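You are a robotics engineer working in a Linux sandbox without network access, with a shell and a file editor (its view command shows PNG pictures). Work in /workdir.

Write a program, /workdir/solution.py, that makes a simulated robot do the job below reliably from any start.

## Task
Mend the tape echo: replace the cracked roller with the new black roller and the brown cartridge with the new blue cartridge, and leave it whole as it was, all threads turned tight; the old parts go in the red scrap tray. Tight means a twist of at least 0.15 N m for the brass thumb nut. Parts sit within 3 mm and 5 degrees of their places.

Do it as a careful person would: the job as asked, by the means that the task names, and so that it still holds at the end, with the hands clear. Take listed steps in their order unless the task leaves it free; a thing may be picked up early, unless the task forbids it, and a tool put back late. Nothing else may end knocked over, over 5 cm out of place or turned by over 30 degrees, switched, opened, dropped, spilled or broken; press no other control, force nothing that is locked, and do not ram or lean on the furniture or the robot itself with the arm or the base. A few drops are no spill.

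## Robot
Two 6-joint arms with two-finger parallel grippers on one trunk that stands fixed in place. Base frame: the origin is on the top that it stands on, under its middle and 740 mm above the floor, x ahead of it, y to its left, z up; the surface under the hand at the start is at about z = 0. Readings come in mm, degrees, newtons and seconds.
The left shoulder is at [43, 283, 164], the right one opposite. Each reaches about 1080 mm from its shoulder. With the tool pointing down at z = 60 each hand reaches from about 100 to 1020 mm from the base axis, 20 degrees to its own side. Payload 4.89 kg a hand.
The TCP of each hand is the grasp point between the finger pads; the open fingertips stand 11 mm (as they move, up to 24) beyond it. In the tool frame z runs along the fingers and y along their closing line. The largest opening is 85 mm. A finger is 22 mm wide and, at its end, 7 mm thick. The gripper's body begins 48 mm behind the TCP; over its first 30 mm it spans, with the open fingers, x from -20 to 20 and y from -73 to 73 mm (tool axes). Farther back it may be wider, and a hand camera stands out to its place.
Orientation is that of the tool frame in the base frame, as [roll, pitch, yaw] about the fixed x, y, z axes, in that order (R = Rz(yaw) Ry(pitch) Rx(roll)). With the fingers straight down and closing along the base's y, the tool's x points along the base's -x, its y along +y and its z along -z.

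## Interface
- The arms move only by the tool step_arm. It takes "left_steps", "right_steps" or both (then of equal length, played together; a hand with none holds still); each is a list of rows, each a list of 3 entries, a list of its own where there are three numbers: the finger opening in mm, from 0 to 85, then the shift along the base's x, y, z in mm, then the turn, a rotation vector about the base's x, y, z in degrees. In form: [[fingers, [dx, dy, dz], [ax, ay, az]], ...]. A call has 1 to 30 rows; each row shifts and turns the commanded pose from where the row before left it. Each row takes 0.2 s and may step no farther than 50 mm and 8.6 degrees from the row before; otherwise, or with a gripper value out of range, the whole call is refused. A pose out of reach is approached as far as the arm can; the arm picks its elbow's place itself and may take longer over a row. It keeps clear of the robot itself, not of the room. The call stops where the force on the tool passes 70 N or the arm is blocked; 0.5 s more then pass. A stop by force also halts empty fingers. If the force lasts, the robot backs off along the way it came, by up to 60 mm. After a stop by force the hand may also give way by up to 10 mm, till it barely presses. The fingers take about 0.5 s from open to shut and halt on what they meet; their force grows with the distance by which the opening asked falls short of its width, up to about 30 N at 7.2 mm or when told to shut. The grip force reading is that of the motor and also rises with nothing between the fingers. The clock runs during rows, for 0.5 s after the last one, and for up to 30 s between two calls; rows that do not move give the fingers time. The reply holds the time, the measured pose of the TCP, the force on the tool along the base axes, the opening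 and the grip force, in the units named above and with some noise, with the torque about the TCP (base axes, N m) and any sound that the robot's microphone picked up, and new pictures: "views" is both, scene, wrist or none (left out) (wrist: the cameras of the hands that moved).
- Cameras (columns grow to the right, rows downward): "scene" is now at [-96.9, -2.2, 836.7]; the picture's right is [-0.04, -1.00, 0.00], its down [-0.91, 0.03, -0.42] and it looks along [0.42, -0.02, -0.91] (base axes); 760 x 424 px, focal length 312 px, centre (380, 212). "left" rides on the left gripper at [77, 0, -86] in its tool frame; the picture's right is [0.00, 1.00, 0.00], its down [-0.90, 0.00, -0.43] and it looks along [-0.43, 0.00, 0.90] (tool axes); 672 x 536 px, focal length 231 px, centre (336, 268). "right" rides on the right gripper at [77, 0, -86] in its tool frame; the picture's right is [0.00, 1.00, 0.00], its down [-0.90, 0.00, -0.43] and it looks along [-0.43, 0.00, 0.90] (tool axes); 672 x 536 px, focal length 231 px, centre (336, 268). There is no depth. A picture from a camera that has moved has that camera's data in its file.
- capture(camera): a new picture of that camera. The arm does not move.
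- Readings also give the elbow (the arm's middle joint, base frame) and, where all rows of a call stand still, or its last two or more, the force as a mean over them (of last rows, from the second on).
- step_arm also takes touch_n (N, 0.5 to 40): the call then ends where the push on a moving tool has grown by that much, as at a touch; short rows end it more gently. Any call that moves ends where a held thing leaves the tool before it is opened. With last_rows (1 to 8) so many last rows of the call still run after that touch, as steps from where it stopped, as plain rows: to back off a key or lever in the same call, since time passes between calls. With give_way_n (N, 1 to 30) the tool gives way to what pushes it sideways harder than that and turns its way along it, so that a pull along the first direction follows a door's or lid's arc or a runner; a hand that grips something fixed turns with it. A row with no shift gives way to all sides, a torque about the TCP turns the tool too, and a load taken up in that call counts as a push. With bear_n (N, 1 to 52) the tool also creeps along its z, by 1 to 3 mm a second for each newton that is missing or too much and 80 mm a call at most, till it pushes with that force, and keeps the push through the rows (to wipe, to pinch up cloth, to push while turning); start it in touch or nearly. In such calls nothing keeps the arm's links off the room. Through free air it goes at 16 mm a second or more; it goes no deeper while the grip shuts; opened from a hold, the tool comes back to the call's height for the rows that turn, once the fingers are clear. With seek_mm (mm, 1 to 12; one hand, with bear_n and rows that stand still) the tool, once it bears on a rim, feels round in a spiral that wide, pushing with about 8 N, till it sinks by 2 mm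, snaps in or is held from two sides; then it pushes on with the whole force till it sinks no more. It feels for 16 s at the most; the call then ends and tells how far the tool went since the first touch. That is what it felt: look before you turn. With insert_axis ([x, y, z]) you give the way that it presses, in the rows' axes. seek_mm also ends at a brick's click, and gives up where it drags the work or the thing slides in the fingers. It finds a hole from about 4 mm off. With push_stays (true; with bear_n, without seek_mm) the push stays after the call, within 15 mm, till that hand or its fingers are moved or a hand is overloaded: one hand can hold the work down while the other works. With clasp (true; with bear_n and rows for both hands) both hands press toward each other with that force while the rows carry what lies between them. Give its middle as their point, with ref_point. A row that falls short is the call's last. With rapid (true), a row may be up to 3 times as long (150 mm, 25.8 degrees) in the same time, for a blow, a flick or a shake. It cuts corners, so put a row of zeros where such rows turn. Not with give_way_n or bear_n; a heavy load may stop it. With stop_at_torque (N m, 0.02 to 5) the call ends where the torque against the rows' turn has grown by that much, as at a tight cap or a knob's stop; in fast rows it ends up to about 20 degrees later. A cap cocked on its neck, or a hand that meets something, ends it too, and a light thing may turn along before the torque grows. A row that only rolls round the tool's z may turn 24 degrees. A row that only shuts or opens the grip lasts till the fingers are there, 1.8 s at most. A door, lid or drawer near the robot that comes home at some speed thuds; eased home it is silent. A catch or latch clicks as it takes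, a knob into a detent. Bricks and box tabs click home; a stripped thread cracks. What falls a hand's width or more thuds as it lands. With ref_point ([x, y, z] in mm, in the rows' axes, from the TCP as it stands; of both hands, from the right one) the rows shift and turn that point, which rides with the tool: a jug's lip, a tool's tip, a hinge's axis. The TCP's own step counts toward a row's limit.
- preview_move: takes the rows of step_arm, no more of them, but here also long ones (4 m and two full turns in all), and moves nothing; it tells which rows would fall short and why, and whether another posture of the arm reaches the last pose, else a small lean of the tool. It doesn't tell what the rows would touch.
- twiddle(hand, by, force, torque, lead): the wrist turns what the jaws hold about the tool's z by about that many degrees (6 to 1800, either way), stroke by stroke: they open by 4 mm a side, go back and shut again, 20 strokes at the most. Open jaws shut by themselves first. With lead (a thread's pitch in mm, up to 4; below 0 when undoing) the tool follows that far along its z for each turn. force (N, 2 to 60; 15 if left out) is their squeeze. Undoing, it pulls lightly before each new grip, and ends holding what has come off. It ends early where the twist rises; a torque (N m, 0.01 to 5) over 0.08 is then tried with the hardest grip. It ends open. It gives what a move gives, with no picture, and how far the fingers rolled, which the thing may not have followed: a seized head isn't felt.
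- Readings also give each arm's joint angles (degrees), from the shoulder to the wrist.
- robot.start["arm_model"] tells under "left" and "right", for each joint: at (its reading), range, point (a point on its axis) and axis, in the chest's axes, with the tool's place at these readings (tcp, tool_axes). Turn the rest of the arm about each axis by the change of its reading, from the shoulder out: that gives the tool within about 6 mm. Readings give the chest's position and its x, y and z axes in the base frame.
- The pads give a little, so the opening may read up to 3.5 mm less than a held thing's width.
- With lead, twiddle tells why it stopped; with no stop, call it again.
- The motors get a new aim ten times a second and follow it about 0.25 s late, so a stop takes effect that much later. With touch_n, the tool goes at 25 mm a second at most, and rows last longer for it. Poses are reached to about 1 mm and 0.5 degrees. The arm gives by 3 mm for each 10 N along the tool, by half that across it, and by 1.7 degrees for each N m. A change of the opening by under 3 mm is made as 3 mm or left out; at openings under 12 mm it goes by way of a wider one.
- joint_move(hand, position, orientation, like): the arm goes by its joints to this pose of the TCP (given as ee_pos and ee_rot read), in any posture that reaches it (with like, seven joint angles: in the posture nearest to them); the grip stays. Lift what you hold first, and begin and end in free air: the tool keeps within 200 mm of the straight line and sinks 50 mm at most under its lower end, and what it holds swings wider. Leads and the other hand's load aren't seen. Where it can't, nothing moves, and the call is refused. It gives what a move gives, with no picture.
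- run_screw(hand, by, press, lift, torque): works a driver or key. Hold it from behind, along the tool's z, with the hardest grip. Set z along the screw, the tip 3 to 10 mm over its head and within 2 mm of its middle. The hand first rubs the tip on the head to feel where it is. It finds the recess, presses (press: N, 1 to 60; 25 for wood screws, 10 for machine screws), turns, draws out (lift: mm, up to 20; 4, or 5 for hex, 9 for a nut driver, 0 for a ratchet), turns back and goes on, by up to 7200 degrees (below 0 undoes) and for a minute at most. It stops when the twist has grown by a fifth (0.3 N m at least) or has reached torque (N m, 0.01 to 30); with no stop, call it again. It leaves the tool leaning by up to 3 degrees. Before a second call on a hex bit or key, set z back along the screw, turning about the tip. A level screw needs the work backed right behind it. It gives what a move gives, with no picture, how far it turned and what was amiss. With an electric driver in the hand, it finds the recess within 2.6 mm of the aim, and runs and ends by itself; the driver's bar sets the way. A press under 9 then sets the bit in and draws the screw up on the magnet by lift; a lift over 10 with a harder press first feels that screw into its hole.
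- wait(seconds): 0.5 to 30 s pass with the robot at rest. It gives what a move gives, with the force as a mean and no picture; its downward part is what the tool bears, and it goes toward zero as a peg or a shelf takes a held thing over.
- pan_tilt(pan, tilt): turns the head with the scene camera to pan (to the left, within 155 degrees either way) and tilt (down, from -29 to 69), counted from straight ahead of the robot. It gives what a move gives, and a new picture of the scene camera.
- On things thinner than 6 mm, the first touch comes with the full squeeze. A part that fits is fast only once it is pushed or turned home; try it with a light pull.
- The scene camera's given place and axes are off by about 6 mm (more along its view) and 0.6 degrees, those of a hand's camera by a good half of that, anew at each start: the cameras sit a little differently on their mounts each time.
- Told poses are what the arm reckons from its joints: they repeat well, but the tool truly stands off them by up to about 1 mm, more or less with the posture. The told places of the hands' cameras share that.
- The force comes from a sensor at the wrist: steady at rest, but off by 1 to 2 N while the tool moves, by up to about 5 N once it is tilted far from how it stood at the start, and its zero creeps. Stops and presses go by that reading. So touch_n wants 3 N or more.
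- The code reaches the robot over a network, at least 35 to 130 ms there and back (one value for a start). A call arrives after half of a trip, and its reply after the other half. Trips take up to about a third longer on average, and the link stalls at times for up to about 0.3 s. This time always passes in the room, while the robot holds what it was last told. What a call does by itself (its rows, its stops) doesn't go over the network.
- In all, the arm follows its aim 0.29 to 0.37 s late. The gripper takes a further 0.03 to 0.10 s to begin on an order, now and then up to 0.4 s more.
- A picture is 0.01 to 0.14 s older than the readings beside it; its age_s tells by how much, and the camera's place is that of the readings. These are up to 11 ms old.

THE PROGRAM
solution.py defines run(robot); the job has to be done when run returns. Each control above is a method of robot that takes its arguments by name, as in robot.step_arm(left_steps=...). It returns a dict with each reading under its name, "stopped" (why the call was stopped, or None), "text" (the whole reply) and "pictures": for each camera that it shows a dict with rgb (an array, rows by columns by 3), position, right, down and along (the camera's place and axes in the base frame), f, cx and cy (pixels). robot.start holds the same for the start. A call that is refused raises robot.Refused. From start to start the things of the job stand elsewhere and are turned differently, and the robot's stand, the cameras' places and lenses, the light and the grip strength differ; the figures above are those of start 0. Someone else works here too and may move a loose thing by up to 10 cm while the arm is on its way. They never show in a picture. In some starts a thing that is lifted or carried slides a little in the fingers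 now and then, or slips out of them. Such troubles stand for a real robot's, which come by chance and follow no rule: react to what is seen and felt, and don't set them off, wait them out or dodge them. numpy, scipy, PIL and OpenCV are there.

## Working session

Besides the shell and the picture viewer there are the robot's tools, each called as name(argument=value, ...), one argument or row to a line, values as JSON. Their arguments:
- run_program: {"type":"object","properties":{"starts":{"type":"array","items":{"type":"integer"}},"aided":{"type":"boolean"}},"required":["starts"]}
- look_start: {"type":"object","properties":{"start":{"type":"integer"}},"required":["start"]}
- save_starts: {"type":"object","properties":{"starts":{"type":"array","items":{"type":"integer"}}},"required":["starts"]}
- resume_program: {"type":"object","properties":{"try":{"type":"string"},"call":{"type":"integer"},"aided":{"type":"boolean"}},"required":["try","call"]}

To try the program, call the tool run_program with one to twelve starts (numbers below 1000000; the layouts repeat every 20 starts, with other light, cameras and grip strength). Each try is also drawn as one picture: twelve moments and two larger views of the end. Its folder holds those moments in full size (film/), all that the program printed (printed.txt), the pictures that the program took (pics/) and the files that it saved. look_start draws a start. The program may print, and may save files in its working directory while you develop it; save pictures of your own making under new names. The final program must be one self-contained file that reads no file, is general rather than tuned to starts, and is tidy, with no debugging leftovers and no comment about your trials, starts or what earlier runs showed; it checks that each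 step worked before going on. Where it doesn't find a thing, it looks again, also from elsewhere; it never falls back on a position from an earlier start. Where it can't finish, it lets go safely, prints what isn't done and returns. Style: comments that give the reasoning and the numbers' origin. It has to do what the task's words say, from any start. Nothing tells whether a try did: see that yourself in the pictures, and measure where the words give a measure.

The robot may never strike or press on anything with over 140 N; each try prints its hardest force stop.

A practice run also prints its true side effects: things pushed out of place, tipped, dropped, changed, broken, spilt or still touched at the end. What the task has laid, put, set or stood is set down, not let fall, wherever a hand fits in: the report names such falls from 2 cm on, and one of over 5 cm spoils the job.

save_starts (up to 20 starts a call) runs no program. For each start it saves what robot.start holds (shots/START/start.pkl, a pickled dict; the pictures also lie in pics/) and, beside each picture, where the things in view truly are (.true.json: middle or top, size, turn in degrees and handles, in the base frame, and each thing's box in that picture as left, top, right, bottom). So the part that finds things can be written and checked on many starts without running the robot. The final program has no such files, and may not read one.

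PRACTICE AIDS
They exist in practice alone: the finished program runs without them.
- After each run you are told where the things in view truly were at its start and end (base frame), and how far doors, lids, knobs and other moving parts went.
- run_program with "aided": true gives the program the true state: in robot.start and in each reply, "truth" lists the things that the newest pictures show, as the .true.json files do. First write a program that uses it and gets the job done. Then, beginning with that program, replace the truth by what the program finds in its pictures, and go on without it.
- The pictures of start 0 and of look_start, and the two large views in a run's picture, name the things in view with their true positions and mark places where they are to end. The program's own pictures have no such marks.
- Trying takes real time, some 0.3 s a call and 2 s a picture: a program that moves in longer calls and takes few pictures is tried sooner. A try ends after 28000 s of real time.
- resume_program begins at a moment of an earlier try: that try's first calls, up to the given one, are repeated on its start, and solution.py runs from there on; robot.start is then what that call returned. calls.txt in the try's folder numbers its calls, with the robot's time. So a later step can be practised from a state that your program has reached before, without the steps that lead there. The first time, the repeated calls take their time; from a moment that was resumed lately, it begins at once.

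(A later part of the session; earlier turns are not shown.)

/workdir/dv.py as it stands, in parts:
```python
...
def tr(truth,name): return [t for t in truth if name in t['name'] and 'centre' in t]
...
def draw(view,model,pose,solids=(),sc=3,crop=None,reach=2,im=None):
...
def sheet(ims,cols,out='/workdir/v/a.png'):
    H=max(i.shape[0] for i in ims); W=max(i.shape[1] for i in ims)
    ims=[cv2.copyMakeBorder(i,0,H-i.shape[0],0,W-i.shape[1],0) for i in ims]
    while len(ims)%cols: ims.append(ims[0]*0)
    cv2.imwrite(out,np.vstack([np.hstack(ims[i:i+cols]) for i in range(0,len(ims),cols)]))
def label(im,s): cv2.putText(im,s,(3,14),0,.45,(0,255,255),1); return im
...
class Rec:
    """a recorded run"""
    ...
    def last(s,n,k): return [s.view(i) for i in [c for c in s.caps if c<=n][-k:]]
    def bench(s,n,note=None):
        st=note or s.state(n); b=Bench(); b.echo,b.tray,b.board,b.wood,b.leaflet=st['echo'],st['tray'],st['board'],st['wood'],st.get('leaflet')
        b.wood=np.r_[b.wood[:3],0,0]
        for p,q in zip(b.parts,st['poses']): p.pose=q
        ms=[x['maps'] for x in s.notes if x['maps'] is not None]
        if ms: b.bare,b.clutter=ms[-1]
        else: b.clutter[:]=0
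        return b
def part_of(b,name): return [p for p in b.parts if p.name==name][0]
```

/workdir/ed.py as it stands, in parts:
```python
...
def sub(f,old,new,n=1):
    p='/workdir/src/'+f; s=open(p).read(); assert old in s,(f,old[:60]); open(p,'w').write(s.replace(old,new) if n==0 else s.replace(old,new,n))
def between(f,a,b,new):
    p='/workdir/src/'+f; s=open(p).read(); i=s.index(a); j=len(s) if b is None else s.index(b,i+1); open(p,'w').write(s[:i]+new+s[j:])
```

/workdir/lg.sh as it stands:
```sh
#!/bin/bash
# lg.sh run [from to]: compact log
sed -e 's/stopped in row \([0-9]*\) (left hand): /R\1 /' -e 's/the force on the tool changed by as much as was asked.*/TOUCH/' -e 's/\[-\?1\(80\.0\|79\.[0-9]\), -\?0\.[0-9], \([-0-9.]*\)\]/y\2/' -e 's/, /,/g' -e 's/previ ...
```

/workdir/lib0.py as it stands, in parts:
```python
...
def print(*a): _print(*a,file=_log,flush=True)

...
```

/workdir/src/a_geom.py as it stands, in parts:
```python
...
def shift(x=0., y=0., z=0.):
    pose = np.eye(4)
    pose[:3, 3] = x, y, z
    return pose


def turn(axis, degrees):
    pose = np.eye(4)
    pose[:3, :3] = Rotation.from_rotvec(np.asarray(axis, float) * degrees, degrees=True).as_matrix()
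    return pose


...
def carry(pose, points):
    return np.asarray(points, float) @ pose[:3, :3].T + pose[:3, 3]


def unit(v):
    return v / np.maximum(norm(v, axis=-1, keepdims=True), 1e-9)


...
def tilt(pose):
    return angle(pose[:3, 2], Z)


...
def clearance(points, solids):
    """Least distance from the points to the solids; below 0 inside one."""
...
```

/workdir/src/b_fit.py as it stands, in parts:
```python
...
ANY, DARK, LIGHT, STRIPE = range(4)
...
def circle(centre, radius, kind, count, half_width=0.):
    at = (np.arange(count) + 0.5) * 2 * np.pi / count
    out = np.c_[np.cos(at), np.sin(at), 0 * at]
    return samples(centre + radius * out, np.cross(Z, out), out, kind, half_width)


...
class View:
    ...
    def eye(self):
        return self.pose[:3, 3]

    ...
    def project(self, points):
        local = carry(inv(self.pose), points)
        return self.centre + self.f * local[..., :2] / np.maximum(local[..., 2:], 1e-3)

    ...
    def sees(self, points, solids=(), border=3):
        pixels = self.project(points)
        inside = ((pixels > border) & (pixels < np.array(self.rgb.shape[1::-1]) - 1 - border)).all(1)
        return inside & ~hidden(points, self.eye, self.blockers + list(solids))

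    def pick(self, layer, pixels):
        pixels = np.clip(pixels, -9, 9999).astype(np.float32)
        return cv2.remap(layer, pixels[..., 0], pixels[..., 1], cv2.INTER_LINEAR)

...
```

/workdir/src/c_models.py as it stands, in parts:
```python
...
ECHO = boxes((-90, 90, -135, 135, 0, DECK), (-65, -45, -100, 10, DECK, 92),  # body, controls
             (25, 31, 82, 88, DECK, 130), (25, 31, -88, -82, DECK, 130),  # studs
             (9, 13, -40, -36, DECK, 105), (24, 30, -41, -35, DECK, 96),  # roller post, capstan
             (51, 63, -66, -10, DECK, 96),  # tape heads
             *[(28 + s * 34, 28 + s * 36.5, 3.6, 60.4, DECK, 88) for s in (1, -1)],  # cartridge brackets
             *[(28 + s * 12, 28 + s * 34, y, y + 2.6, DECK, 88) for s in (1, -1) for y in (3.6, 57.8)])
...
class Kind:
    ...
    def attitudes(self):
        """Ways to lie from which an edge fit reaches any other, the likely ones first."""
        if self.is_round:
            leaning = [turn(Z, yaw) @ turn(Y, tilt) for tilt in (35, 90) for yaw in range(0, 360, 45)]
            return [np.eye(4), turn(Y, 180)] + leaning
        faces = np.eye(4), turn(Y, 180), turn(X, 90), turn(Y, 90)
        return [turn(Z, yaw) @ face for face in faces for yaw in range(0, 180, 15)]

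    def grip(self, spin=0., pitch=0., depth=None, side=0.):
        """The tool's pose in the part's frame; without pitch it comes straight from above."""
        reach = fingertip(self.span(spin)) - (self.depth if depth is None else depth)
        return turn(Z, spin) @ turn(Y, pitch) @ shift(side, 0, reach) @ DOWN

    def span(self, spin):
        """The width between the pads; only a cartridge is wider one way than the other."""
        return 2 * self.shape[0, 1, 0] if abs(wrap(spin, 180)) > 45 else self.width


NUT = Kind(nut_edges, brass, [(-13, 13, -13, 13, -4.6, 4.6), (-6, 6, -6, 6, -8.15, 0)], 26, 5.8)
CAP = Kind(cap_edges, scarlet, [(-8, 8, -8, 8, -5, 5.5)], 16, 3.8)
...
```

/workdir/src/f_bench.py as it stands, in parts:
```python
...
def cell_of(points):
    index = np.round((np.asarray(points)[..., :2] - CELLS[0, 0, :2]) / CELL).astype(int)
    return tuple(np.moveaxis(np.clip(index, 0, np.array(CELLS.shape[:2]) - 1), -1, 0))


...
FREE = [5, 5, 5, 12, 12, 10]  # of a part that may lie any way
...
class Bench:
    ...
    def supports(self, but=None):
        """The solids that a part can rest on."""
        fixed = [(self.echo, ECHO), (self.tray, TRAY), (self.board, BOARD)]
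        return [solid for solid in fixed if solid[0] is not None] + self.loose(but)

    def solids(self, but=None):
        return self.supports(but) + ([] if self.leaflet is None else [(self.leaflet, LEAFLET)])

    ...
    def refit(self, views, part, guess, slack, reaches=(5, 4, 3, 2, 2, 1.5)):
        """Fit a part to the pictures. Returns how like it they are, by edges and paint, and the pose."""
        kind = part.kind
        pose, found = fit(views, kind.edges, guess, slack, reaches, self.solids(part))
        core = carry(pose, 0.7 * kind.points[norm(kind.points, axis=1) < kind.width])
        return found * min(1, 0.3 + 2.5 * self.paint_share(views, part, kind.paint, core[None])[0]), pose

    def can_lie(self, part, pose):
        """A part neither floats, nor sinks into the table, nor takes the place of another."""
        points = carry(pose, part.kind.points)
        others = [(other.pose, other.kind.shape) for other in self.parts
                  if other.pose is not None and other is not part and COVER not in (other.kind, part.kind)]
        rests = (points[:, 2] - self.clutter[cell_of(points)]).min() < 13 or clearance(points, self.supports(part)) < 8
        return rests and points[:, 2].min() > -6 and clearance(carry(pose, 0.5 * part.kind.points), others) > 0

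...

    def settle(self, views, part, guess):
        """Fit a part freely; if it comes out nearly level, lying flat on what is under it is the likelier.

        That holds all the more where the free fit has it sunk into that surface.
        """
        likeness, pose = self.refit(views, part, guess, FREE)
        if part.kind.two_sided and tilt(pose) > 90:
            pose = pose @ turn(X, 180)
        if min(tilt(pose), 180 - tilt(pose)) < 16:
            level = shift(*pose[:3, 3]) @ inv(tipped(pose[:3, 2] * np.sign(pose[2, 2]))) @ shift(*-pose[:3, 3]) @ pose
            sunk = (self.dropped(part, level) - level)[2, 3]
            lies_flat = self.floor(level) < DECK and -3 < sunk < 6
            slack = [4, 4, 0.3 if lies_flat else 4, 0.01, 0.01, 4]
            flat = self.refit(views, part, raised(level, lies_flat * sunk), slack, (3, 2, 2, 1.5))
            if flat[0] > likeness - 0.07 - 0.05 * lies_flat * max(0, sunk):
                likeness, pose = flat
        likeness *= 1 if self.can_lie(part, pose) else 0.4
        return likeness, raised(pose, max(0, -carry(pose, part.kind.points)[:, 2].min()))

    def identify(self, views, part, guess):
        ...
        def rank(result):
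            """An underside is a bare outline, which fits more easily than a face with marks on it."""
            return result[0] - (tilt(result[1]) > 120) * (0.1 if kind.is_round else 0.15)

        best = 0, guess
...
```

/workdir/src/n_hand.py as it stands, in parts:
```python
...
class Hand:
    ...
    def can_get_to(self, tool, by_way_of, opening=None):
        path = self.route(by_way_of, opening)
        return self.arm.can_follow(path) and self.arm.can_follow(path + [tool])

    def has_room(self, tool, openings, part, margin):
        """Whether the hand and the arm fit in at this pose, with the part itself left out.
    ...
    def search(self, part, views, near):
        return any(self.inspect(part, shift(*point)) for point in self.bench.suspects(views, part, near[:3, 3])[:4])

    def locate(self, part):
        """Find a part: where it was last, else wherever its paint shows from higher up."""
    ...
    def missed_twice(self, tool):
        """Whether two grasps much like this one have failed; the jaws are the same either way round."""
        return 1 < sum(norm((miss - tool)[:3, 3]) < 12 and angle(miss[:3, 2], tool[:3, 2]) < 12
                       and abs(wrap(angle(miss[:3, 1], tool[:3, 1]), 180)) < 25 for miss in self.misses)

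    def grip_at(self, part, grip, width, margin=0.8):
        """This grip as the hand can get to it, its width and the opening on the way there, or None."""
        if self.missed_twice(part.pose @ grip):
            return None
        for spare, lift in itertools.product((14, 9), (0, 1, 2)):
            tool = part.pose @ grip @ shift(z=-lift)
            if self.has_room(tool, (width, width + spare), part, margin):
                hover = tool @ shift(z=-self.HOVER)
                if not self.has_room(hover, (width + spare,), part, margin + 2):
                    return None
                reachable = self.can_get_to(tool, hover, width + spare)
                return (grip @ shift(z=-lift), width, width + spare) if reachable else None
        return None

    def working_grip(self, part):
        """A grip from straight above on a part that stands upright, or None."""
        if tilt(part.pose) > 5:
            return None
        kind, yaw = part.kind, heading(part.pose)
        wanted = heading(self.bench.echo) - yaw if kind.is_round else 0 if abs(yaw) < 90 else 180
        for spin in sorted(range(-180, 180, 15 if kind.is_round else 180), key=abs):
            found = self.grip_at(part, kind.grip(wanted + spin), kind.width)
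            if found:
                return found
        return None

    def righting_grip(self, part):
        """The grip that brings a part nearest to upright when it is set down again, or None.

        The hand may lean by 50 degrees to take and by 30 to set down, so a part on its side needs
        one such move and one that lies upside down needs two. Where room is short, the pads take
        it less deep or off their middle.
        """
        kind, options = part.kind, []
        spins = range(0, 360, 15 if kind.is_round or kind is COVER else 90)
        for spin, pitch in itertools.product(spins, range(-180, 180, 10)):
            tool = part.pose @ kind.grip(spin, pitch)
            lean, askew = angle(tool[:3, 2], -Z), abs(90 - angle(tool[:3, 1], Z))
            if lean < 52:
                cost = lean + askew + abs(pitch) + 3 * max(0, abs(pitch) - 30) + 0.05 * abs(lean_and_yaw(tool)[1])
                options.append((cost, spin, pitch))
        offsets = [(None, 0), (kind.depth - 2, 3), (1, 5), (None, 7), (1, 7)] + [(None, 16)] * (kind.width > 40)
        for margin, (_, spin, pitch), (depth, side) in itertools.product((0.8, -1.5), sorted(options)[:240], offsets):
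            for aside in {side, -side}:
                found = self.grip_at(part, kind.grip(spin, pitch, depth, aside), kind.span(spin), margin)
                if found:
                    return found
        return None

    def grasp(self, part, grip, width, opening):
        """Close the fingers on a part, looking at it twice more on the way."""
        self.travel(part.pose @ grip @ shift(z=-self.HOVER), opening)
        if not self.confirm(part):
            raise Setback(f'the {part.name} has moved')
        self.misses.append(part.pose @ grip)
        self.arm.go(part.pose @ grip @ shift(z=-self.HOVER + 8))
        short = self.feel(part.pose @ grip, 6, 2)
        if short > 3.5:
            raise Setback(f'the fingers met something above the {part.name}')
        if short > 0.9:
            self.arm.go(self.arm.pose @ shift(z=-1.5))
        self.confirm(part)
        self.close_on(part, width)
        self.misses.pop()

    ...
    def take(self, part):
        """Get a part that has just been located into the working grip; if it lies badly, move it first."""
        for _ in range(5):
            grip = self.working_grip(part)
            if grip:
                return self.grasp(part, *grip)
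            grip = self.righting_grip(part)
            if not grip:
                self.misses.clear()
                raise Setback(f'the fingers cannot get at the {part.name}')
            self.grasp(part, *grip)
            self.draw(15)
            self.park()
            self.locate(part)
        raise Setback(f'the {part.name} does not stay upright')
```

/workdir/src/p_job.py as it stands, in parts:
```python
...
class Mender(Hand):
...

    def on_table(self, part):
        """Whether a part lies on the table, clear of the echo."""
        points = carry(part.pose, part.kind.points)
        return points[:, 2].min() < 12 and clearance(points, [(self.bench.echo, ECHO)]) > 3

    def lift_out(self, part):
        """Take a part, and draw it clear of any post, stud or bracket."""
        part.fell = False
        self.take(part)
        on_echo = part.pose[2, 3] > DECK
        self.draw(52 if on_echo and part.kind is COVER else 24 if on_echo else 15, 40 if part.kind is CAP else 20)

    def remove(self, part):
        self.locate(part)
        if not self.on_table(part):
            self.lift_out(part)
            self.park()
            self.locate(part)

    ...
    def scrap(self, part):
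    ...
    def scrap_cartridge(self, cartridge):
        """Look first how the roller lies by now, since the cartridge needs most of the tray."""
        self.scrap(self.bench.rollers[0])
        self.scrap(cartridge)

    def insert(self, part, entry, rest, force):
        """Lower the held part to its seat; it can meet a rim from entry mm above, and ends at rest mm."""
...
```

```bash
cd /workdir; cp -r src /tmp/src_039; cat > /tmp/e.py <<'E'
import sys; sys.path.insert(0,'/workdir')
from ed import *
import os; os.chdir('/workdir')
sub('f_bench.py','''    def settle(self, views, part, guess):''','''    def teeters(self, part, pose):
        """Whether a part stands askew with nothing to lean on. A nut can rest on its hub and rim, at 27 degrees."""
        points = carry(pose, part.kind.points)
        askew = min(abs(tilt(pose) - rest) for rest in (0, 27 if part.kind is NUT else 0, 90, 180)) > 16
        upper = points[points[:, 2] > points[:, 2].min() + 5]
        return askew and clearance(upper, self.supports(part)) > 3 and not self.clutter[cell_of(points)].any()

    def cap_is_reversed(self, views, pose):
        """The cap's outline is the same either way up, but one end has a bore, at least a third darker."""
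        votes = 0
        for view in views:
            facing = unit(carry(inv(pose), view.eye))[2]
            face = carry(pose, [circle(5 * np.sign(facing) * Z, radius, ANY, 8)[:, :3] for radius in (1, 5.5)])
            if view.sees(face[0], self.solids(self.cap)).all():
                middle, ring = np.median(view.pick(view.rgb[..., 0], view.project(face)), axis=1)
                votes += facing * np.clip(2 / 3 - middle / ring, -0.2, 0.2)
        return votes > 0

    def settle(self, views, part, guess):''')
sub('f_bench.py','''        likeness *= 1 if self.can_lie(part, pose) else 0.4
''','''        if part.kind is CAP and self.cap_is_reversed(views, pose):
            pose = pose @ turn(X, 180)
        likeness *= 1 if self.can_lie(part, pose) else 0.4
''')
sub('f_bench.py','''            return result[0] - (tilt(result[1]) > 120) * (0.1 if kind.is_round else 0.15)
''','''            likeness, pose = result
            return likeness - (tilt(pose) > 120) * (0.1 if kind.is_round else 0.15) - 0.2 * self.teeters(part, pose)
''')
E
cat ed.py; python3 /tmp/e.py; cat src/a_geom.py | sed -n 1,142p
```

```text
"""tiny edit helpers"""
def sub(f,old,new,n=1):
    p='/workdir/src/'+f; s=open(p).read(); assert old in s,(f,old[:60]); open(p,'w').write(s.replace(old,new) if n==0 else s.replace(old,new,n))
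def between(f,a,b,new):
    p='/workdir/src/'+f; s=open(p).read(); i=s.index(a); j=len(s) if b is None else s.index(b,i+1); open(p,'w').write(s[:i]+new+s[j:])
import contextlib
import functools
import itertools

import cv2
import numpy as np
from numpy.linalg import inv, norm
from scipy.spatial.transform import Rotation


# ---------------------------------------------------------------------------------------------
# Frames and boxes. A pose is a 4 x 4 matrix in mm; a solid is (pose, [[low corner, high corner]]).
# ---------------------------------------------------------------------------------------------

X, Y, Z = np.eye(3)
ORIGIN = np.zeros(3)


def shift(x=0., y=0., z=0.):
    pose = np.eye(4)
    pose[:3, 3] = x, y, z
    return pose


def turn(axis, degrees):
    pose = np.eye(4)
    pose[:3, :3] = Rotation.from_rotvec(np.asarray(axis, float) * degrees, degrees=True).as_matrix()
    return pose


def twist(six):
    """Pose from a shift (mm) and a rotation vector (degrees)."""
    return shift(*six[:3]) @ turn(six[3:], 1)


def untwist(pose):
    return np.r_[pose[:3, 3], Rotation.from_matrix(pose[:3, :3]).as_rotvec(degrees=True)]


def carry(pose, points):
    return np.asarray(points, float) @ pose[:3, :3].T + pose[:3, 3]


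def unit(v):
    return v / np.maximum(norm(v, axis=-1, keepdims=True), 1e-9)


def angle(a, b):
    return np.degrees(np.arccos(np.clip(unit(a) @ unit(b), -1, 1)))


def wrap(degrees, period=360):
    return (degrees + period / 2) % period - period / 2


def heading(pose):
    return np.degrees(np.arctan2(pose[1, 0], pose[0, 0]))


def standing(point, yaw=0.):
    return shift(*point) @ turn(Z, yaw)


def tilt(pose):
    return angle(pose[:3, 2], Z)


def raised(pose, by):
    return shift(z=by) @ pose


def tipped(axis):
    """The least rotation that takes z to this axis."""
    hinge = np.cross(Z, axis)
    return turn(unit(hinge) if norm(hinge) > 1e-6 else X, angle(Z, axis))


def boxes(*rows):
    """Boxes from rows of (x from, x to, y from, y to, z from, z to)."""
    return np.sort(np.array(rows, float).reshape(-1, 3, 2)).transpose(0, 2, 1)


def hull_points(shape, pitch):
    """Points all over the faces of these boxes, at most pitch apart."""
    found = []
    for low, high in shape:
        lines = [np.linspace(a, b, int(np.ceil((b - a) / pitch)) + 1) for a, b in zip(low, high)]
        grid = np.stack(np.meshgrid(*lines), -1).reshape(-1, 3)
        found.append(grid[((grid == low) | (grid == high)).any(1)])
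    return np.vstack(found)


def clearance(points, solids):
    """Least distance from the points to the solids; below 0 inside one."""
    least = np.inf
    for pose, shape in solids:
        local = carry(inv(pose), points)[:, None]
        out = np.maximum(shape[:, 0] - local, local - shape[:, 1])
        least = min(least, (norm(np.maximum(out, 0), axis=2) + np.minimum(out.max(2), 0)).min())
    return least


def hidden(points, eye, solids):
    """Which points have a solid between them and the eye."""
    blocked = np.zeros(len(points), bool)
    for pose, shape in solids:
        start = (eye - pose[:3, 3]) @ pose[:3, :3]
        pace = 1 / (pose[:3, :3].T @ (points - eye).T + 1e-9)
        a, b = (pace * (shape[:, side, :, None] - start[:, None]) for side in (0, 1))
        enter, leave = np.minimum(a, b).max(1), np.maximum(a, b).min(1)
        blocked |= ((enter < leave) & (enter < 0.99) & (enter > 0)).any(0)
    return blocked


# ---------------------------------------------------------------------------------------------
# The hand
# ---------------------------------------------------------------------------------------------

DOWN = turn(Y, 180)  # fingers down, closing along y, the camera on the robot's side
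CAMERA = np.array([77., 0, -86])


def fingertip(opening):
    """How far the tips stand beyond the TCP: they swing on 57 mm links, 11 mm out when open."""
    return np.sqrt(57.15 ** 2 - (opening / 2 - 5.3) ** 2) - 32.4


def hand_shape(opening):
    """Pads, knuckles, links, palm, body and camera in the tool frame, as measured from the side."""
    tip, pad = fingertip(opening), opening / 2
    rows = [(-20, 20, -42, 42, -95, -48), (-38, 38, -38, 38, -200, -95), (38, 97, -21, 21, -122, -78)]
    for s in (1, -1):
        rows += [(-11, 11, s * pad, s * (pad + 8), tip - 20, tip),
                 (-11, 11, s * pad, s * (pad + 13), tip - 42, tip - 20),
                 (-14, 14, s * (pad - 2), s * (pad + 31), tip - 58, tip - 42),
                 (-20, 20, s * 10, s * min(pad + 44, 74), -90, tip - 55)]
    return boxes(*rows)


@functools.cache
def hand_points(*openings):
    return np.vstack([hull_points(hand_shape(opening), 7) for opening in openings])
```

```bash
cd /workdir; python3 idtest.py "red cap" $(ls runs | grep '^03[89]') 2>&1 | awk '{ if ($0 ~ /tilt 0\/0 /) {n++; if ($8<m||!m) m=$8} else print } END {print n, "upright fine; least", m}'
```

```text
153 385 red cap ABSENT old 0.87 new 0.87 tilt 0/None None z 5 0.4s
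155 250 red cap near old 0.92 new 0.92 tilt 180/180 [-0.7 -0.1 -1. ] z 6 0.6s
155 256 red cap near old 0.93 new 0.92 tilt 180/180 [-0.6  0.3 -1. ] z 6 0.4s
155 389 red cap near old 0.96 new 0.96 tilt 180/180 [-0.9  0.  -1. ] z 6 0.5s
155 412 red cap near old 0.74 new 0.74 tilt 90/86 [-1.9  0.2  0. ] z 8 4.5s
155 418 red cap near old 0.77 new 0.77 tilt 89/86 [-1.9  0.4  0.8] z 9 4.4s
155 488 red cap near old 0.60 new 0.59 tilt 0/86 [-1.7  1.2 -2.5] z 5 4.4s
155 494 red cap near old 0.66 new 0.63 tilt 12/86 [-2.3  1.7 -0.2] z 7 4.5s
155 519 red cap near old 0.89 new 0.89 tilt 96/86 [-1.1  0.6  0.5] z 9 0.9s
155 537 red cap ABSENT old 0.83 new 0.85 tilt 82/86 [0.8 0.6 0.7] z 9 1.0s
155 543 red cap near old 0.73 new 0.54 tilt 85/86 [ 5.7 -0.2  0.5] z 8 3.4s
155 561 red cap near old 0.81 new 0.81 tilt 84/86 [-0.2  0.6  0.5] z 8 0.9s
155 587 red cap near old 0.92 new 0.92 tilt 180/180 [ 0.1  0.3 -1. ] z 6 0.5s
155 620 red cap near old 0.94 new 0.94 tilt 180/180 [-1.   1.2 -1. ] z 6 0.5s
155 653 red cap near old 0.94 new 0.94 tilt 180/180 [-0.4  0.4 -1. ] z 6 0.5s
155 686 red cap near old 0.94 new 0.94 tilt 180/180 [-0.3  1.  -1. ] z 6 0.5s
155 719 red cap near old 0.93 new 0.93 tilt 180/180 [-0.5  1.  -1. ] z 6 0.5s
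165 546 red cap ABSENT old 0.93 new 0.93 tilt 0/None None z 5 0.4s
165 575 red cap ABSENT old 0.96 new 0.09 tilt 85/None None z 95 2.3s
59 upright fine; least new
```

```bash
cd /workdir; cat > /tmp/q.py <<'E'
import sys; sys.path.insert(0,'/workdir')
from dv import *
r=Rec('039_start155'); ims=[]
for n in (412,488,494,519,543,561):
    b=r.bench(n); V=r.last(n,2); t=tr(V[-1].truth,'roller cap')[0]; p=b.cap
    res=[b.refit(V,p,shift(*t['centre'])@turn(Z,yaw)@turn(Y,86),[2,2,2,6,3,10]) for yaw in range(0,360,20)]
    l,P=max(res,key=lambda x:x[0]); print(n,t,round(l,2),P[:3,3]-t['centre'],tilt(P),P[:3,2])
    for v in V: ims.append(label(draw(v,CAP.edges,P,b.solids(p),sc=7,crop=280),str(n)))
sheet(ims,4)
E
python3 /tmp/q.py
```

```text
412 {'name': 'red roller cap', 'centre': [334.0, -57.0, 8.0], 'size': [16.0, 16.0, 11.0], 'yaw': 91.0, 'tilt': 86, 'foot_top_z': [-3.0, 19.0]} 0.81 [-0.71 -0.22  0.87] 83.79344632302187 [ 0.98 -0.15  0.11]
488 {'name': 'red roller cap', 'centre': [409.0, 20.0, 8.0], 'size': [16.0, 16.0, 11.0], 'yaw': 58.0, 'tilt': 86, 'foot_top_z': [-3.0, 19.0]} 0.84 [-0.8   0.62 -1.88] 97.13851178111966 [-0.91  0.4  -0.12]
494 {'name': 'red roller cap', 'centre': [409.0, 20.0, 8.0], 'size': [16.0, 16.0, 11.0], 'yaw': 58.0, 'tilt': 86, 'foot_top_z': [-3.0, 19.0]} 0.89 [-1.    0.86 -1.17] 94.42405094372118 [-0.93  0.37 -0.08]
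519 {'name': 'red roller cap', 'centre': [422.0, 33.0, 8.0], 'size': [16.0, 16.0, 11.0], 'yaw': 45.0, 'tilt': 86, 'foot_top_z': [-3.0, 19.0]} 0.88 [-0.7   0.36 -1.05] 94.2089636398522 [-0.81  0.59 -0.07]
543 {'name': 'red roller cap', 'centre': [471.0, -46.0, 8.0], 'size': [16.0, 16.0, 11.0], 'yaw': 83.0, 'tilt': 86, 'foot_top_z': [-3.0, 19.0]} 0.79 [-0.42  0.99 -1.2 ] 94.66071807586725 [-0.95  0.31 -0.08]
561 {'name': 'red roller cap', 'centre': [473.0, -53.0, 8.0], 'size': [16.0, 16.0, 11.0], 'yaw': -104.0, 'tilt': 86, 'foot_top_z': [-3.0, 19.0]} 0.76 [-0.67  0.58 -2.25] 93.14594926595612 [-1.    0.01 -0.05]
```

View /workdir/v/a.png

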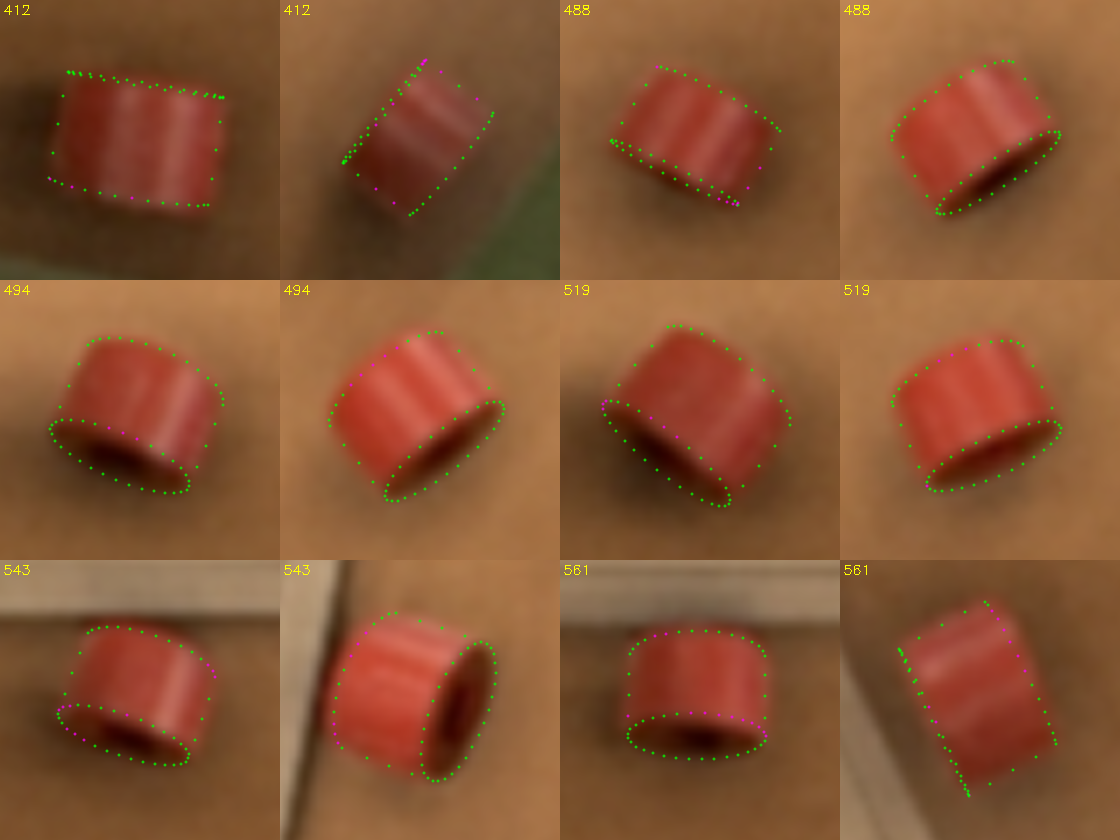

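```bash
cd /workdir; cat > /tmp/e.py <<'E'
import sys; sys.path.insert(0,'/workdir')
from ed import *
sub('c_models.py','''            leaning = [turn(Z, yaw) @ turn(Y, tilt) for tilt in (35, 90) for yaw in range(0, 360, 45)]
            return [np.eye(4), turn(Y, 180)] + leaning
''','''            tipped_over = [turn(Z, yaw) @ turn(Y, by) for by, step in ((35, 45), (90, 15)) for yaw in range(0, 360, step)]
            return [np.eye(4), turn(Y, 180)] + tipped_over
'''.replace('tipped_over','leaning'))
between('n_hand.py','    def grip_at(','    def working_grip','''    def grip_at(self, part, grip, width, margin=0.8):
        """This grip with its width and the opening on the way there, if the hand can get to it; else None."""
        tool = part.pose @ grip
        hover = tool @ shift(z=-self.HOVER)
        for opening in () if self.missed_twice(tool) else (width + 14, width + 9):
            if self.has_room(tool, (width, opening), part, margin):
                fits = self.has_room(hover, (opening,), part, margin + 2) and self.can_get_to(tool, hover, opening)
                return (grip, width, opening) if fits else None
        return None

''')
sub('n_hand.py','''        for spin in sorted(range(-180, 180, 15 if kind.is_round else 180), key=abs):
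            found = self.grip_at(part, kind.grip(wanted + spin), kind.width)
''','''        spins = sorted(range(-180, 180, 15 if kind.is_round else 180), key=abs)
        for spin, shallower in itertools.product(spins, (0, 1, 2)):
            found = self.grip_at(part, kind.grip(wanted + spin, depth=kind.depth - shallower), kind.width)
''')
between('n_hand.py','        offsets = [(None, 0)','    def grasp(','''        sides = (0, 3, -3, 7, -7) + (16, -16) * (kind.width > 40)
        ways = [(cost + 10 * (kind.depth - depth) + 100 * abs(side) / kind.width, spin, pitch, depth, side)
                for cost, spin, pitch in sorted(options)[:240]
                for depth in np.linspace(kind.depth, 1.5, 3) for side in sides]
        for margin, (_, spin, pitch, depth, side) in itertools.product((0.8, -1.5), sorted(ways)):
            found = self.grip_at(part, kind.grip(spin, pitch, depth, side), kind.span(spin), margin)
            if found:
                return found
        return None

''')
sub('n_hand.py','''        one such move and one that lies upside down needs two. Where room is short, the pads take
        it less deep or off their middle.
''','''        one such move and one that lies upside down needs two. Where room is short, the pads take
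        it off their middle or less deep, but always past its own middle, or it would squirt out.
''')
sub('p_job.py','''        self.locate(part)
        if not self.on_table(part):
            self.lift_out(part)
''','''        """Get a part onto the bare table. One that has fallen may lie on others, so it is moved too."""
        self.locate(part)
        if not self.on_table(part) or part.fell:
            self.lift_out(part)
''')
sub('p_job.py','''        self.scrap(self.bench.rollers[0])
        self.scrap(cartridge)
''','''        if cartridge.fell:
            self.remove(cartridge)
        self.scrap(self.bench.rollers[0])
        self.scrap(cartridge)
''')
E
python3 /tmp/e.py; python3 idtest.py "red cap" 039_start155 2>&1 | awk '{ if ($0 ~ /tilt 0\/0 /) {n++} else print }'; grep -n "fell" src/*.py
```

```text
155 250 red cap near old 0.92 new 0.92 tilt 180/180 [-0.7 -0.1 -1. ] z 6 0.5s
155 256 red cap near old 0.93 new 0.92 tilt 180/180 [-0.6  0.3 -1. ] z 6 0.6s
155 389 red cap near old 0.96 new 0.96 tilt 180/180 [-0.9  0.  -1. ] z 6 0.6s
155 412 red cap near old 0.74 new 0.74 tilt 90/86 [-1.9  0.2  0. ] z 8 7.6s
155 418 red cap near old 0.77 new 0.78 tilt 91/86 [-1.7  0.3  0.8] z 9 1.4s
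155 488 red cap near old 0.60 new 0.84 tilt 81/86 [-0.3  0.5  0.8] z 9 1.1s
155 494 red cap near old 0.66 new 0.91 tilt 84/86 [-0.5  0.7  0.6] z 9 1.2s
155 519 red cap near old 0.89 new 0.89 tilt 96/86 [-1.1  0.6  0.5] z 9 1.1s
155 537 red cap ABSENT old 0.83 new 0.86 tilt 82/86 [ 1.6 -0.8  0.7] z 9 1.3s
155 543 red cap near old 0.73 new 0.81 tilt 83/86 [-0.   0.8  0.6] z 9 1.3s
155 561 red cap near old 0.81 new 0.81 tilt 84/86 [-0.2  0.6  0.5] z 8 1.3s
155 587 red cap near old 0.92 new 0.92 tilt 180/180 [ 0.1  0.3 -1. ] z 6 0.5s
155 620 red cap near old 0.94 new 0.94 tilt 180/180 [-1.   1.2 -1. ] z 6 0.6s
155 653 red cap near old 0.94 new 0.94 tilt 180/180 [-0.4  0.4 -1. ] z 6 0.5s
155 686 red cap near old 0.94 new 0.94 tilt 180/180 [-0.3  1.  -1. ] z 6 0.6s
155 719 red cap near old 0.93 new 0.93 tilt 180/180 [-0.5  1.  -1. ] z 6 0.5s
src/c_models.py:203:        self.fell = False  # if so, it is set down afresh even where it has landed well
src/p_job.py:84:            part.pose, part.fell = self.arm.pose @ self.hold, True
src/p_job.py:223:        part.fell = False
src/p_job.py:231:        if not self.on_table(part) or part.fell:
src/p_job.py:272:        if not self.is_scrapped(part) or part.fell:
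src/p_job.py:290:        if cartridge.fell:
src/p_job.py:327:        if not self.is_seated(part, 2) or part.fell:
```

```bash
cd /workdir; cat > /tmp/e.py <<'E'
import sys; sys.path.insert(0,'/workdir')
from ed import *
sub('p_job.py','''        """Get a part onto the bare table. One that has fallen may lie on others, so it is moved too."""
        self.locate(part)
        if not self.on_table(part) or part.fell:
''','''        self.locate(part)
        if not self.on_table(part):
''')
between('p_job.py','    def on_table(','    def lift_out','''    def on_table(self, part):
        """Whether a part lies on the table, clear of the echo; a large one, which could hide them, of all things."""
        points = carry(part.pose, part.kind.points)
        others = [(self.bench.echo, ECHO)] if part.kind.is_round else self.bench.supports(part)
        return points[:, 2].min() < 12 and clearance(points, others) > 3

''')
sub('p_job.py','''        """Look first how the roller lies by now, since the cartridge needs most of the tray."""
        if cartridge.fell:
''','''        """Look first how the roller lies by now, since the cartridge needs most of the tray."""
        if cartridge.fell:  # it may have landed on the roller
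''')
E
python3 /tmp/e.py; awk 'length>120{print FILENAME": "FNR}' src/[a-y]*.py
cat > /tmp/idall.sh <<'E'
cd /workdir
(python3 idtest.py "nut,roller,cartridge,cover" $(ls runs | grep '^038') > /tmp/id38.txt 2>&1 &
python3 idtest.py "nut,roller,cartridge,cover" $(ls runs | grep '^039') > /tmp/id39.txt 2>&1; wait)
E
timeout 570 bash /tmp/idall.sh; wc -l /tmp/id3[89].txt
```

```text
  102 /tmp/id38.txt
  102 /tmp/id39.txt
  204 total
```

```bash
cd /workdir; pkill -f idtest; sleep 1; cat /tmp/id38.txt /tmp/id39.txt | python3 -c "
import sys,re
n=0
for l in sys.stdin:
    m=re.search(r'old ([\d.]+) new ([\d.]+) tilt (\d+)/(\w+) (\[.*\]|None)',l)
    if not m: print(l.rstrip()); continue
    o,nw,t,tt=float(m[1]),float(m[2]),int(m[3]),m[4]
    if tt=='None' or 'ABSENT' in l: continue
    e=max(abs(float(x)) for x in m[5].strip('[]').split()); tt=int(tt); d=abs(t-tt)
    if 'roller' in l: d=min(d,abs(180-t-tt))
    if d>10 or e>2.5 or nw<0.7: print(l.rstrip())
    else: n+=1
print(n,'fine')"
```

```text
153 237 cracked roller near old 0.78 new 0.78 tilt 0/0 [ 0.6  0.1 -3. ] z 87 1.5s
153 565 left thumb nut near old 0.88 new 0.88 tilt 0/180 [ 0.8  0.6 -0.4] z 8 0.7s
156 190 cover near old 0.31 new 0.33 tilt 90/143 [  -1.8 -187.8   65.6] z 102 15.4s
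157 270 cracked roller near old 0.70 new 0.69 tilt 0/0 [ 0.6  0.1 -1.4] z 89 10.8s
160 703 right thumb nut near old 0.77 new 0.77 tilt 0/180 [ 0.8  0.2 -0.4] z 8 7.3s
160 852 brown cartridge near old 0.86 new 0.86
187 fine
```

```bash
cd /workdir; ./lg.sh 038_start153 520 640 | grep "\* \|PRINT" | grep -v "echo echo" | cut -c1-150 | head -30; ./lg.sh 038_start160 690 790 | grep "\* \|PRINT" | grep -v "echo echo" | cut -c1-150 | head -24; cat > /tmp/q.py <<'E'
import sys; sys.path.insert(0,'/workdir')
from dv import *
ims=[]
for run in sorted(os.listdir('runs')):
    if run[:3] not in ('038','039'): continue
    r=Rec(run); k=0
    for x in r.notes:
        if x['tag']=='inspect' and 'nut' in x['name'] and x['pose'][2,3]<95:
            ts=tr(r.calls[[c for c in r.caps if c<=x['n']][-1]][2].get('truth') or [],'nut')
            if not ts: continue
            t=min(ts,key=lambda t:norm(t['centre']-x['pose'][:3,3]))
            if t['tilt']>10 or (k<1 and run[:3]=='038' and len(ims)<8):
                k+=1; vs=r.last(x['n'],2); print(run,x['n'],round(x['score'],2),round(tilt(x['pose'])),t['tilt'],t['centre'][2])
                for v in vs:
                    c=v.project(np.array(t['centre'],float)); im=cv2.getRectSubPix(np.clip(v.rgb,0,255).astype('u1')[...,::-1].copy(),(60,60),(float(c[0]),float(c[1])))
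                    ims.append(label(cv2.resize(im[::-1,::-1].copy(),None,fx=2.6,fy=2.6,interpolation=cv2.INTER_CUBIC),'%d/%d'%(tilt(x['pose']),t['tilt'])))
sheet(ims[:48],8)
E
python3 /tmp/q.py
```

```text
 * 521 confirm cover 0.82 [368.2 436.9 47.3] yaw 0.2 | err [ 0.2 0.9 -0.1] t0 y-90.0
 * 523 hold cover 0.86 [368.3 438.3 47.1] tilt 0.1 yaw 0.2 | err [ 0.3 0.2 -0.3] t0 y-90.0 [ 0.07 0.5 -0.2 -0.04 0.06 -0.03]
 * 528 hold cover 0.92 [227.1 0.5 156.3] tilt 0.5 yaw 2.9 | err [ 0. 0.3 -0.1] t0 y-87.0 [-0.05 0.25 -0.16 -0.21 0.21 -0.04]
 * 530 insert cover 0.12 [227. -0.1 127.2] tilt 0.2 yaw 2.9 | err [ 0.1 -0.1 -29.2] t0 y-87.0
 * 538 inspect cover 0.90 [227.2 0.2 126.8] yaw 2.9 | err [ 0.2 0.2 -0.6] t0 y-87.0
 * 538 seated cover 0.00 [227.2 0.2 126.8] yaw 2.9 | err [ 0.2 0.2 -0.6] t0 y-87.0 [ 1.16 -0.29 0.04]
 * 538 done put on the cover 
 * 544 inspect left thumb nut 0.91 [336.4 84.6 8.2] yaw 23.5 | err [ 0.4 0.6 -0.4] t0 y18.0
 * 548 confirm left thumb nut 0.96 [336.5 84.5 8.2] yaw 23.5 | err [ 0.5 0.5 -0.4] t0 y18.0
 * 551 confirm left thumb nut 0.93 [336.9 84.5 8.2] yaw 23.5 | err [ 0.9 0.5 -0.4] t0 y18.0
 * 553 hold left thumb nut 0.88 [336.5 83.9 7.5] tilt 0.7 yaw -162.0 | err [ 0.5 -0.1 -1.1] t0 y18.0 [ 0.53 0.1 -0.65 -0.01 -0.69 0. ]
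PRINT Trying again: R4 the held thing left the tool; the commanded pose is now the measured one.
 * 565 inspect left thumb nut 0.88 [351.8 56.6 8.2] tilt 0.6 yaw -160.5 | err [ 0.8 0.6 -0.4] t180 y51.0
 * 571 inspect left thumb nut 0.89 [351.6 56.4 4.6] tilt 180.0 yaw 180.0 | err [ 0.6 0.4 -0.8] t180 y51.0
 * 576 confirm left thumb nut 0.91 [351.7 56.9 4.6] tilt 180.0 yaw 180.0 | err [ 0.7 0.9 -0.8] t180 y51.0
 * 579 confirm left thumb nut 0.74 [351.6 56.7 4.6] tilt 180.0 yaw 180.0 | err [ 0.6 0.7 -0.8] t180 y51.0
 * 581 hold left thumb nut 0.79 [351.7 55.4 3.1] tilt 168.5 yaw -179.8 | err [ 0.7 -0.2 -2.4] t180 y51.0 [-0.17 -1.3 1.55 11.49 0.67 -0.3 ]
 * 594 inspect left thumb nut 0.79 [382.7 67. 12.5] tilt 87.7 yaw 88.0 | err [0.4 1.4 0.5] t90 y-15.0
 * 598 confirm left thumb nut 0.69 [382.7 67. 12.6] tilt 87.7 yaw 88.0 | err [0.4 1.4 0.5] t90 y-15.0
 * 601 confirm left thumb nut 0.56 [383.2 66.9 12.4] tilt 87.7 yaw 88.1 | err [0.9 1.3 0.3] t90 y-15.0
 * 603 hold left thumb nut 0.86 [383.2 65.9 12.2] tilt 90.8 yaw -130.3 | err [0.9 1.4 0.2] t90 y-13.0 [ 0.15 -0.17 -0.94 0.35 3.03 0. ]
 * 606 DROP left thumb nut 0.00 [384. 54.7 41.4] tilt 21.1 yaw 89.8 | err [ 1.9 -8.9 27.9] t90 y-13.0
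PRINT Trying again: DROP.
 * 617 inspect left thumb nut 0.91 [386.4 49.5 8.2] yaw 89.9 | err [ 0.4 0.5 -0.4] t0 y-74.0
 * 621 confirm left thumb nut 0.94 [386. 49.4 8.1] yaw 89.9 | err [ 0. 0.4 -0.5] t0 y-74.0
 * 624 confirm left thumb nut 0.97 [385.7 49.6 8.2] yaw 89.9 | err [-0.3 0.6 -0.4] t0 y-74.0
 * 626 hold left thumb nut 0.94 [386. 49.6 7.8] tilt 0.3 yaw 3.0 | err [-0. 0.6 -0.8] t0 y-74.0 [ 0.27 0.36 -0.32 -0.04 -0.26 -0. ]
 * 630 hold left thumb nut 0.89 [223.9 84.8 149. ] tilt 1.1 yaw 3.0 | err [ 0.9 0.8 -0.6] t0 y-74.0 [ 0.96 0.7 -1.17 -0.08 -0.91 0. ]
 * 632 insert left thumb nut -0.11 [223.4 83.8 129.3] tilt 0.2 yaw 2.9 | err [ 0.4 -0.2 -20.3] t0 y-74.0
 * 640 inspect left thumb nut 0.95 [223.2 84.1 128.6] yaw 2.9 | err [0.2 0.1 0. ] t0 y-71.0
038_start153 108 0.92 0 0 7.0
038_start153 565 0.88 1 180 7.0
038_start153 571 0.89 180 180 7.0
038_start153 594 0.79 88 90 12.0
039_start160 697 0.79 5 180 7.0
039_start160 703 0.77 0 180 7.0
039_start160 719 0.9 180 180 7.0
039_start160 744 0.75 91 90 12.0
039_start160 750 0.73 90 90 12.0
039_start161 165 0.82 0 180 87.0
039_start161 190 0.83 2 180 7.0
039_start161 215 0.88 180 180 7.0
039_start164 562 0.93 180 180 7.0
039_start164 587 0.81 88 90 12.0
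```

View /workdir/v/a.png

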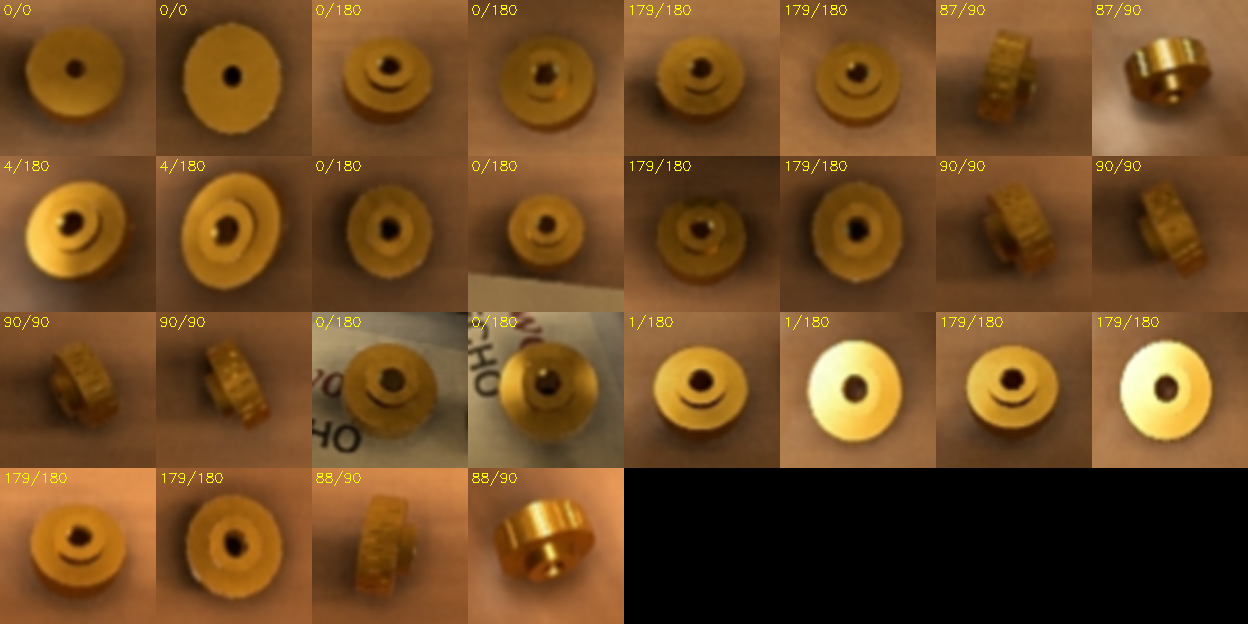

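```bash
cd /workdir; cat > /tmp/q.py <<'E'
import sys; sys.path.insert(0,'/workdir')
from dv import *
def shade(view,pose,z):
    face = carry(pose, [circle(z * Z, radius, ANY, 12)[:, :3] for radius in (1.7, 4.2)])
    middle, ring = view.pick(view.rgb[..., 0], view.project(face)).mean(1)
    return middle/ring
out=[]
for run in sorted(os.listdir('runs')):
    if run[:3] not in ('038','039'): continue
    r=Rec(run)
    for x in r.notes:
        if x['tag']=='inspect' and 'nut' in x['name']:
            ts=tr(r.calls[[c for c in r.caps if c<=x['n']][-1]][2].get('truth') or [],'nut')
            if not ts: continue
            t=min(ts,key=lambda t:norm(t['centre']-x['pose'][:3,3]))
            if norm(t['centre']-x['pose'][:3,3])>8: continue
            V=r.last(x['n'],2); b=r.bench(x['n'],x); p=part_of(b,x['name'])
            g=x['pose'] if tilt(x['pose'])<120 else x['pose']@turn(X,180)
            l,P=b.refit(V,p,g,FREE); s=[];votes=0
            for v in V:
                f=unit(carry(inv(P),v.eye))[2]; a,c=shade(v,P,np.sign(f)*4.55),shade(v,P,np.sign(f)*8.15); s+=[f,a,c]; votes+=f*(a-c)
            out.append((t['tilt'],t['centre'][2],votes,tilt(P),l,np.round(s,2),run[9:],x['n']))
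pickle.dump(out,open('/tmp/o.pk','wb'))
for name,sel in (('table',lambda o:o[0]<30 and o[1]<100),('stud',lambda o:o[0]<30 and o[1]>=100)):
    v=np.array([o[2] for o in out if sel(o)]); print(name,len(v),np.percentile(v,[0,10,50,90,100]).round(2))
    for o in sorted([o for o in out if sel(o)],key=lambda o:-o[2])[:3]: print('  ',*[np.round(q,2) if not isinstance(q,str) else q for q in o])
for o in out:
    if o[0]>=30: print(*[np.round(q,2) if not isinstance(q,str) else q for q in o])
E
python3 /tmp/q.py
```

```text
table 75 [-0.94 -0.61 -0.35 -0.22 -0.05]
   0 7.0 -0.05 7.15 0.92 [1.   0.38 0.39 0.81 0.96 1.01] 160 632
   0 7.0 -0.17 3.63 0.81 [0.92 0.48 0.65 1.   0.75 0.76] 157 164
   0 7.0 -0.17 2.42 0.83 [0.91 0.48 0.65 1.   0.62 0.63] 157 734
stud 68 [-0.37 -0.29 -0.19 -0.1  -0.02]
   0 122.0 -0.02 0.77 0.9 [0.9  0.89 0.92 1.   0.85 0.84] 158 583
   0 122.0 -0.03 2.02 0.9 [0.89 0.94 0.98 1.   0.79 0.79] 155 132
   0 122.0 -0.06 0.86 0.9 [0.89 0.82 0.94 0.9  0.97 0.91] 154 108
180 7.0 0.49 0.58 0.88 [0.86 0.7  0.25 0.92 0.5  0.38] 153 565
180 7.0 0.4 0.49 0.83 [0.91 0.56 0.32 0.91 0.54 0.33] 153 571
90 12.0 -0.29 87.98 0.77 [-0.06  0.99  1.01 -0.35  1.64  0.82] 153 594
180 7.0 0.08 15.67 0.66 [0.96 0.29 0.23 0.99 0.34 0.32] 160 697
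180 7.0 0.04 7.18 0.86 [1.   0.17 0.21 0.97 0.43 0.35] 160 703
180 7.0 0.07 2.03 0.87 [0.91 0.52 0.44 1.   0.15 0.15] 160 719
90 12.0 0.0 90.16 0.75 [-0.19  0.89  0.91  0.    1.09  0.99] 160 744
90 12.0 -0.02 89.99 0.73 [-0.22  0.98  0.91 -0.03  1.12  1.1 ] 160 750
180 87.0 0.08 0.64 0.82 [0.92 0.53 0.39 0.96 0.37 0.42] 161 165
180 7.0 0.24 1.7 0.83 [0.91 0.45 0.19 1.   0.32 0.32] 161 190
180 7.0 0.27 1.38 0.84 [0.91 0.48 0.19 1.   0.33 0.32] 161 215
180 7.0 0.29 1.38 0.88 [0.89 0.61 0.27 1.   0.2  0.21] 164 562
90 12.0 -0.21 88.3 0.81 [-0.05  0.94  0.96 -0.38  1.45  0.89] 164 587
```

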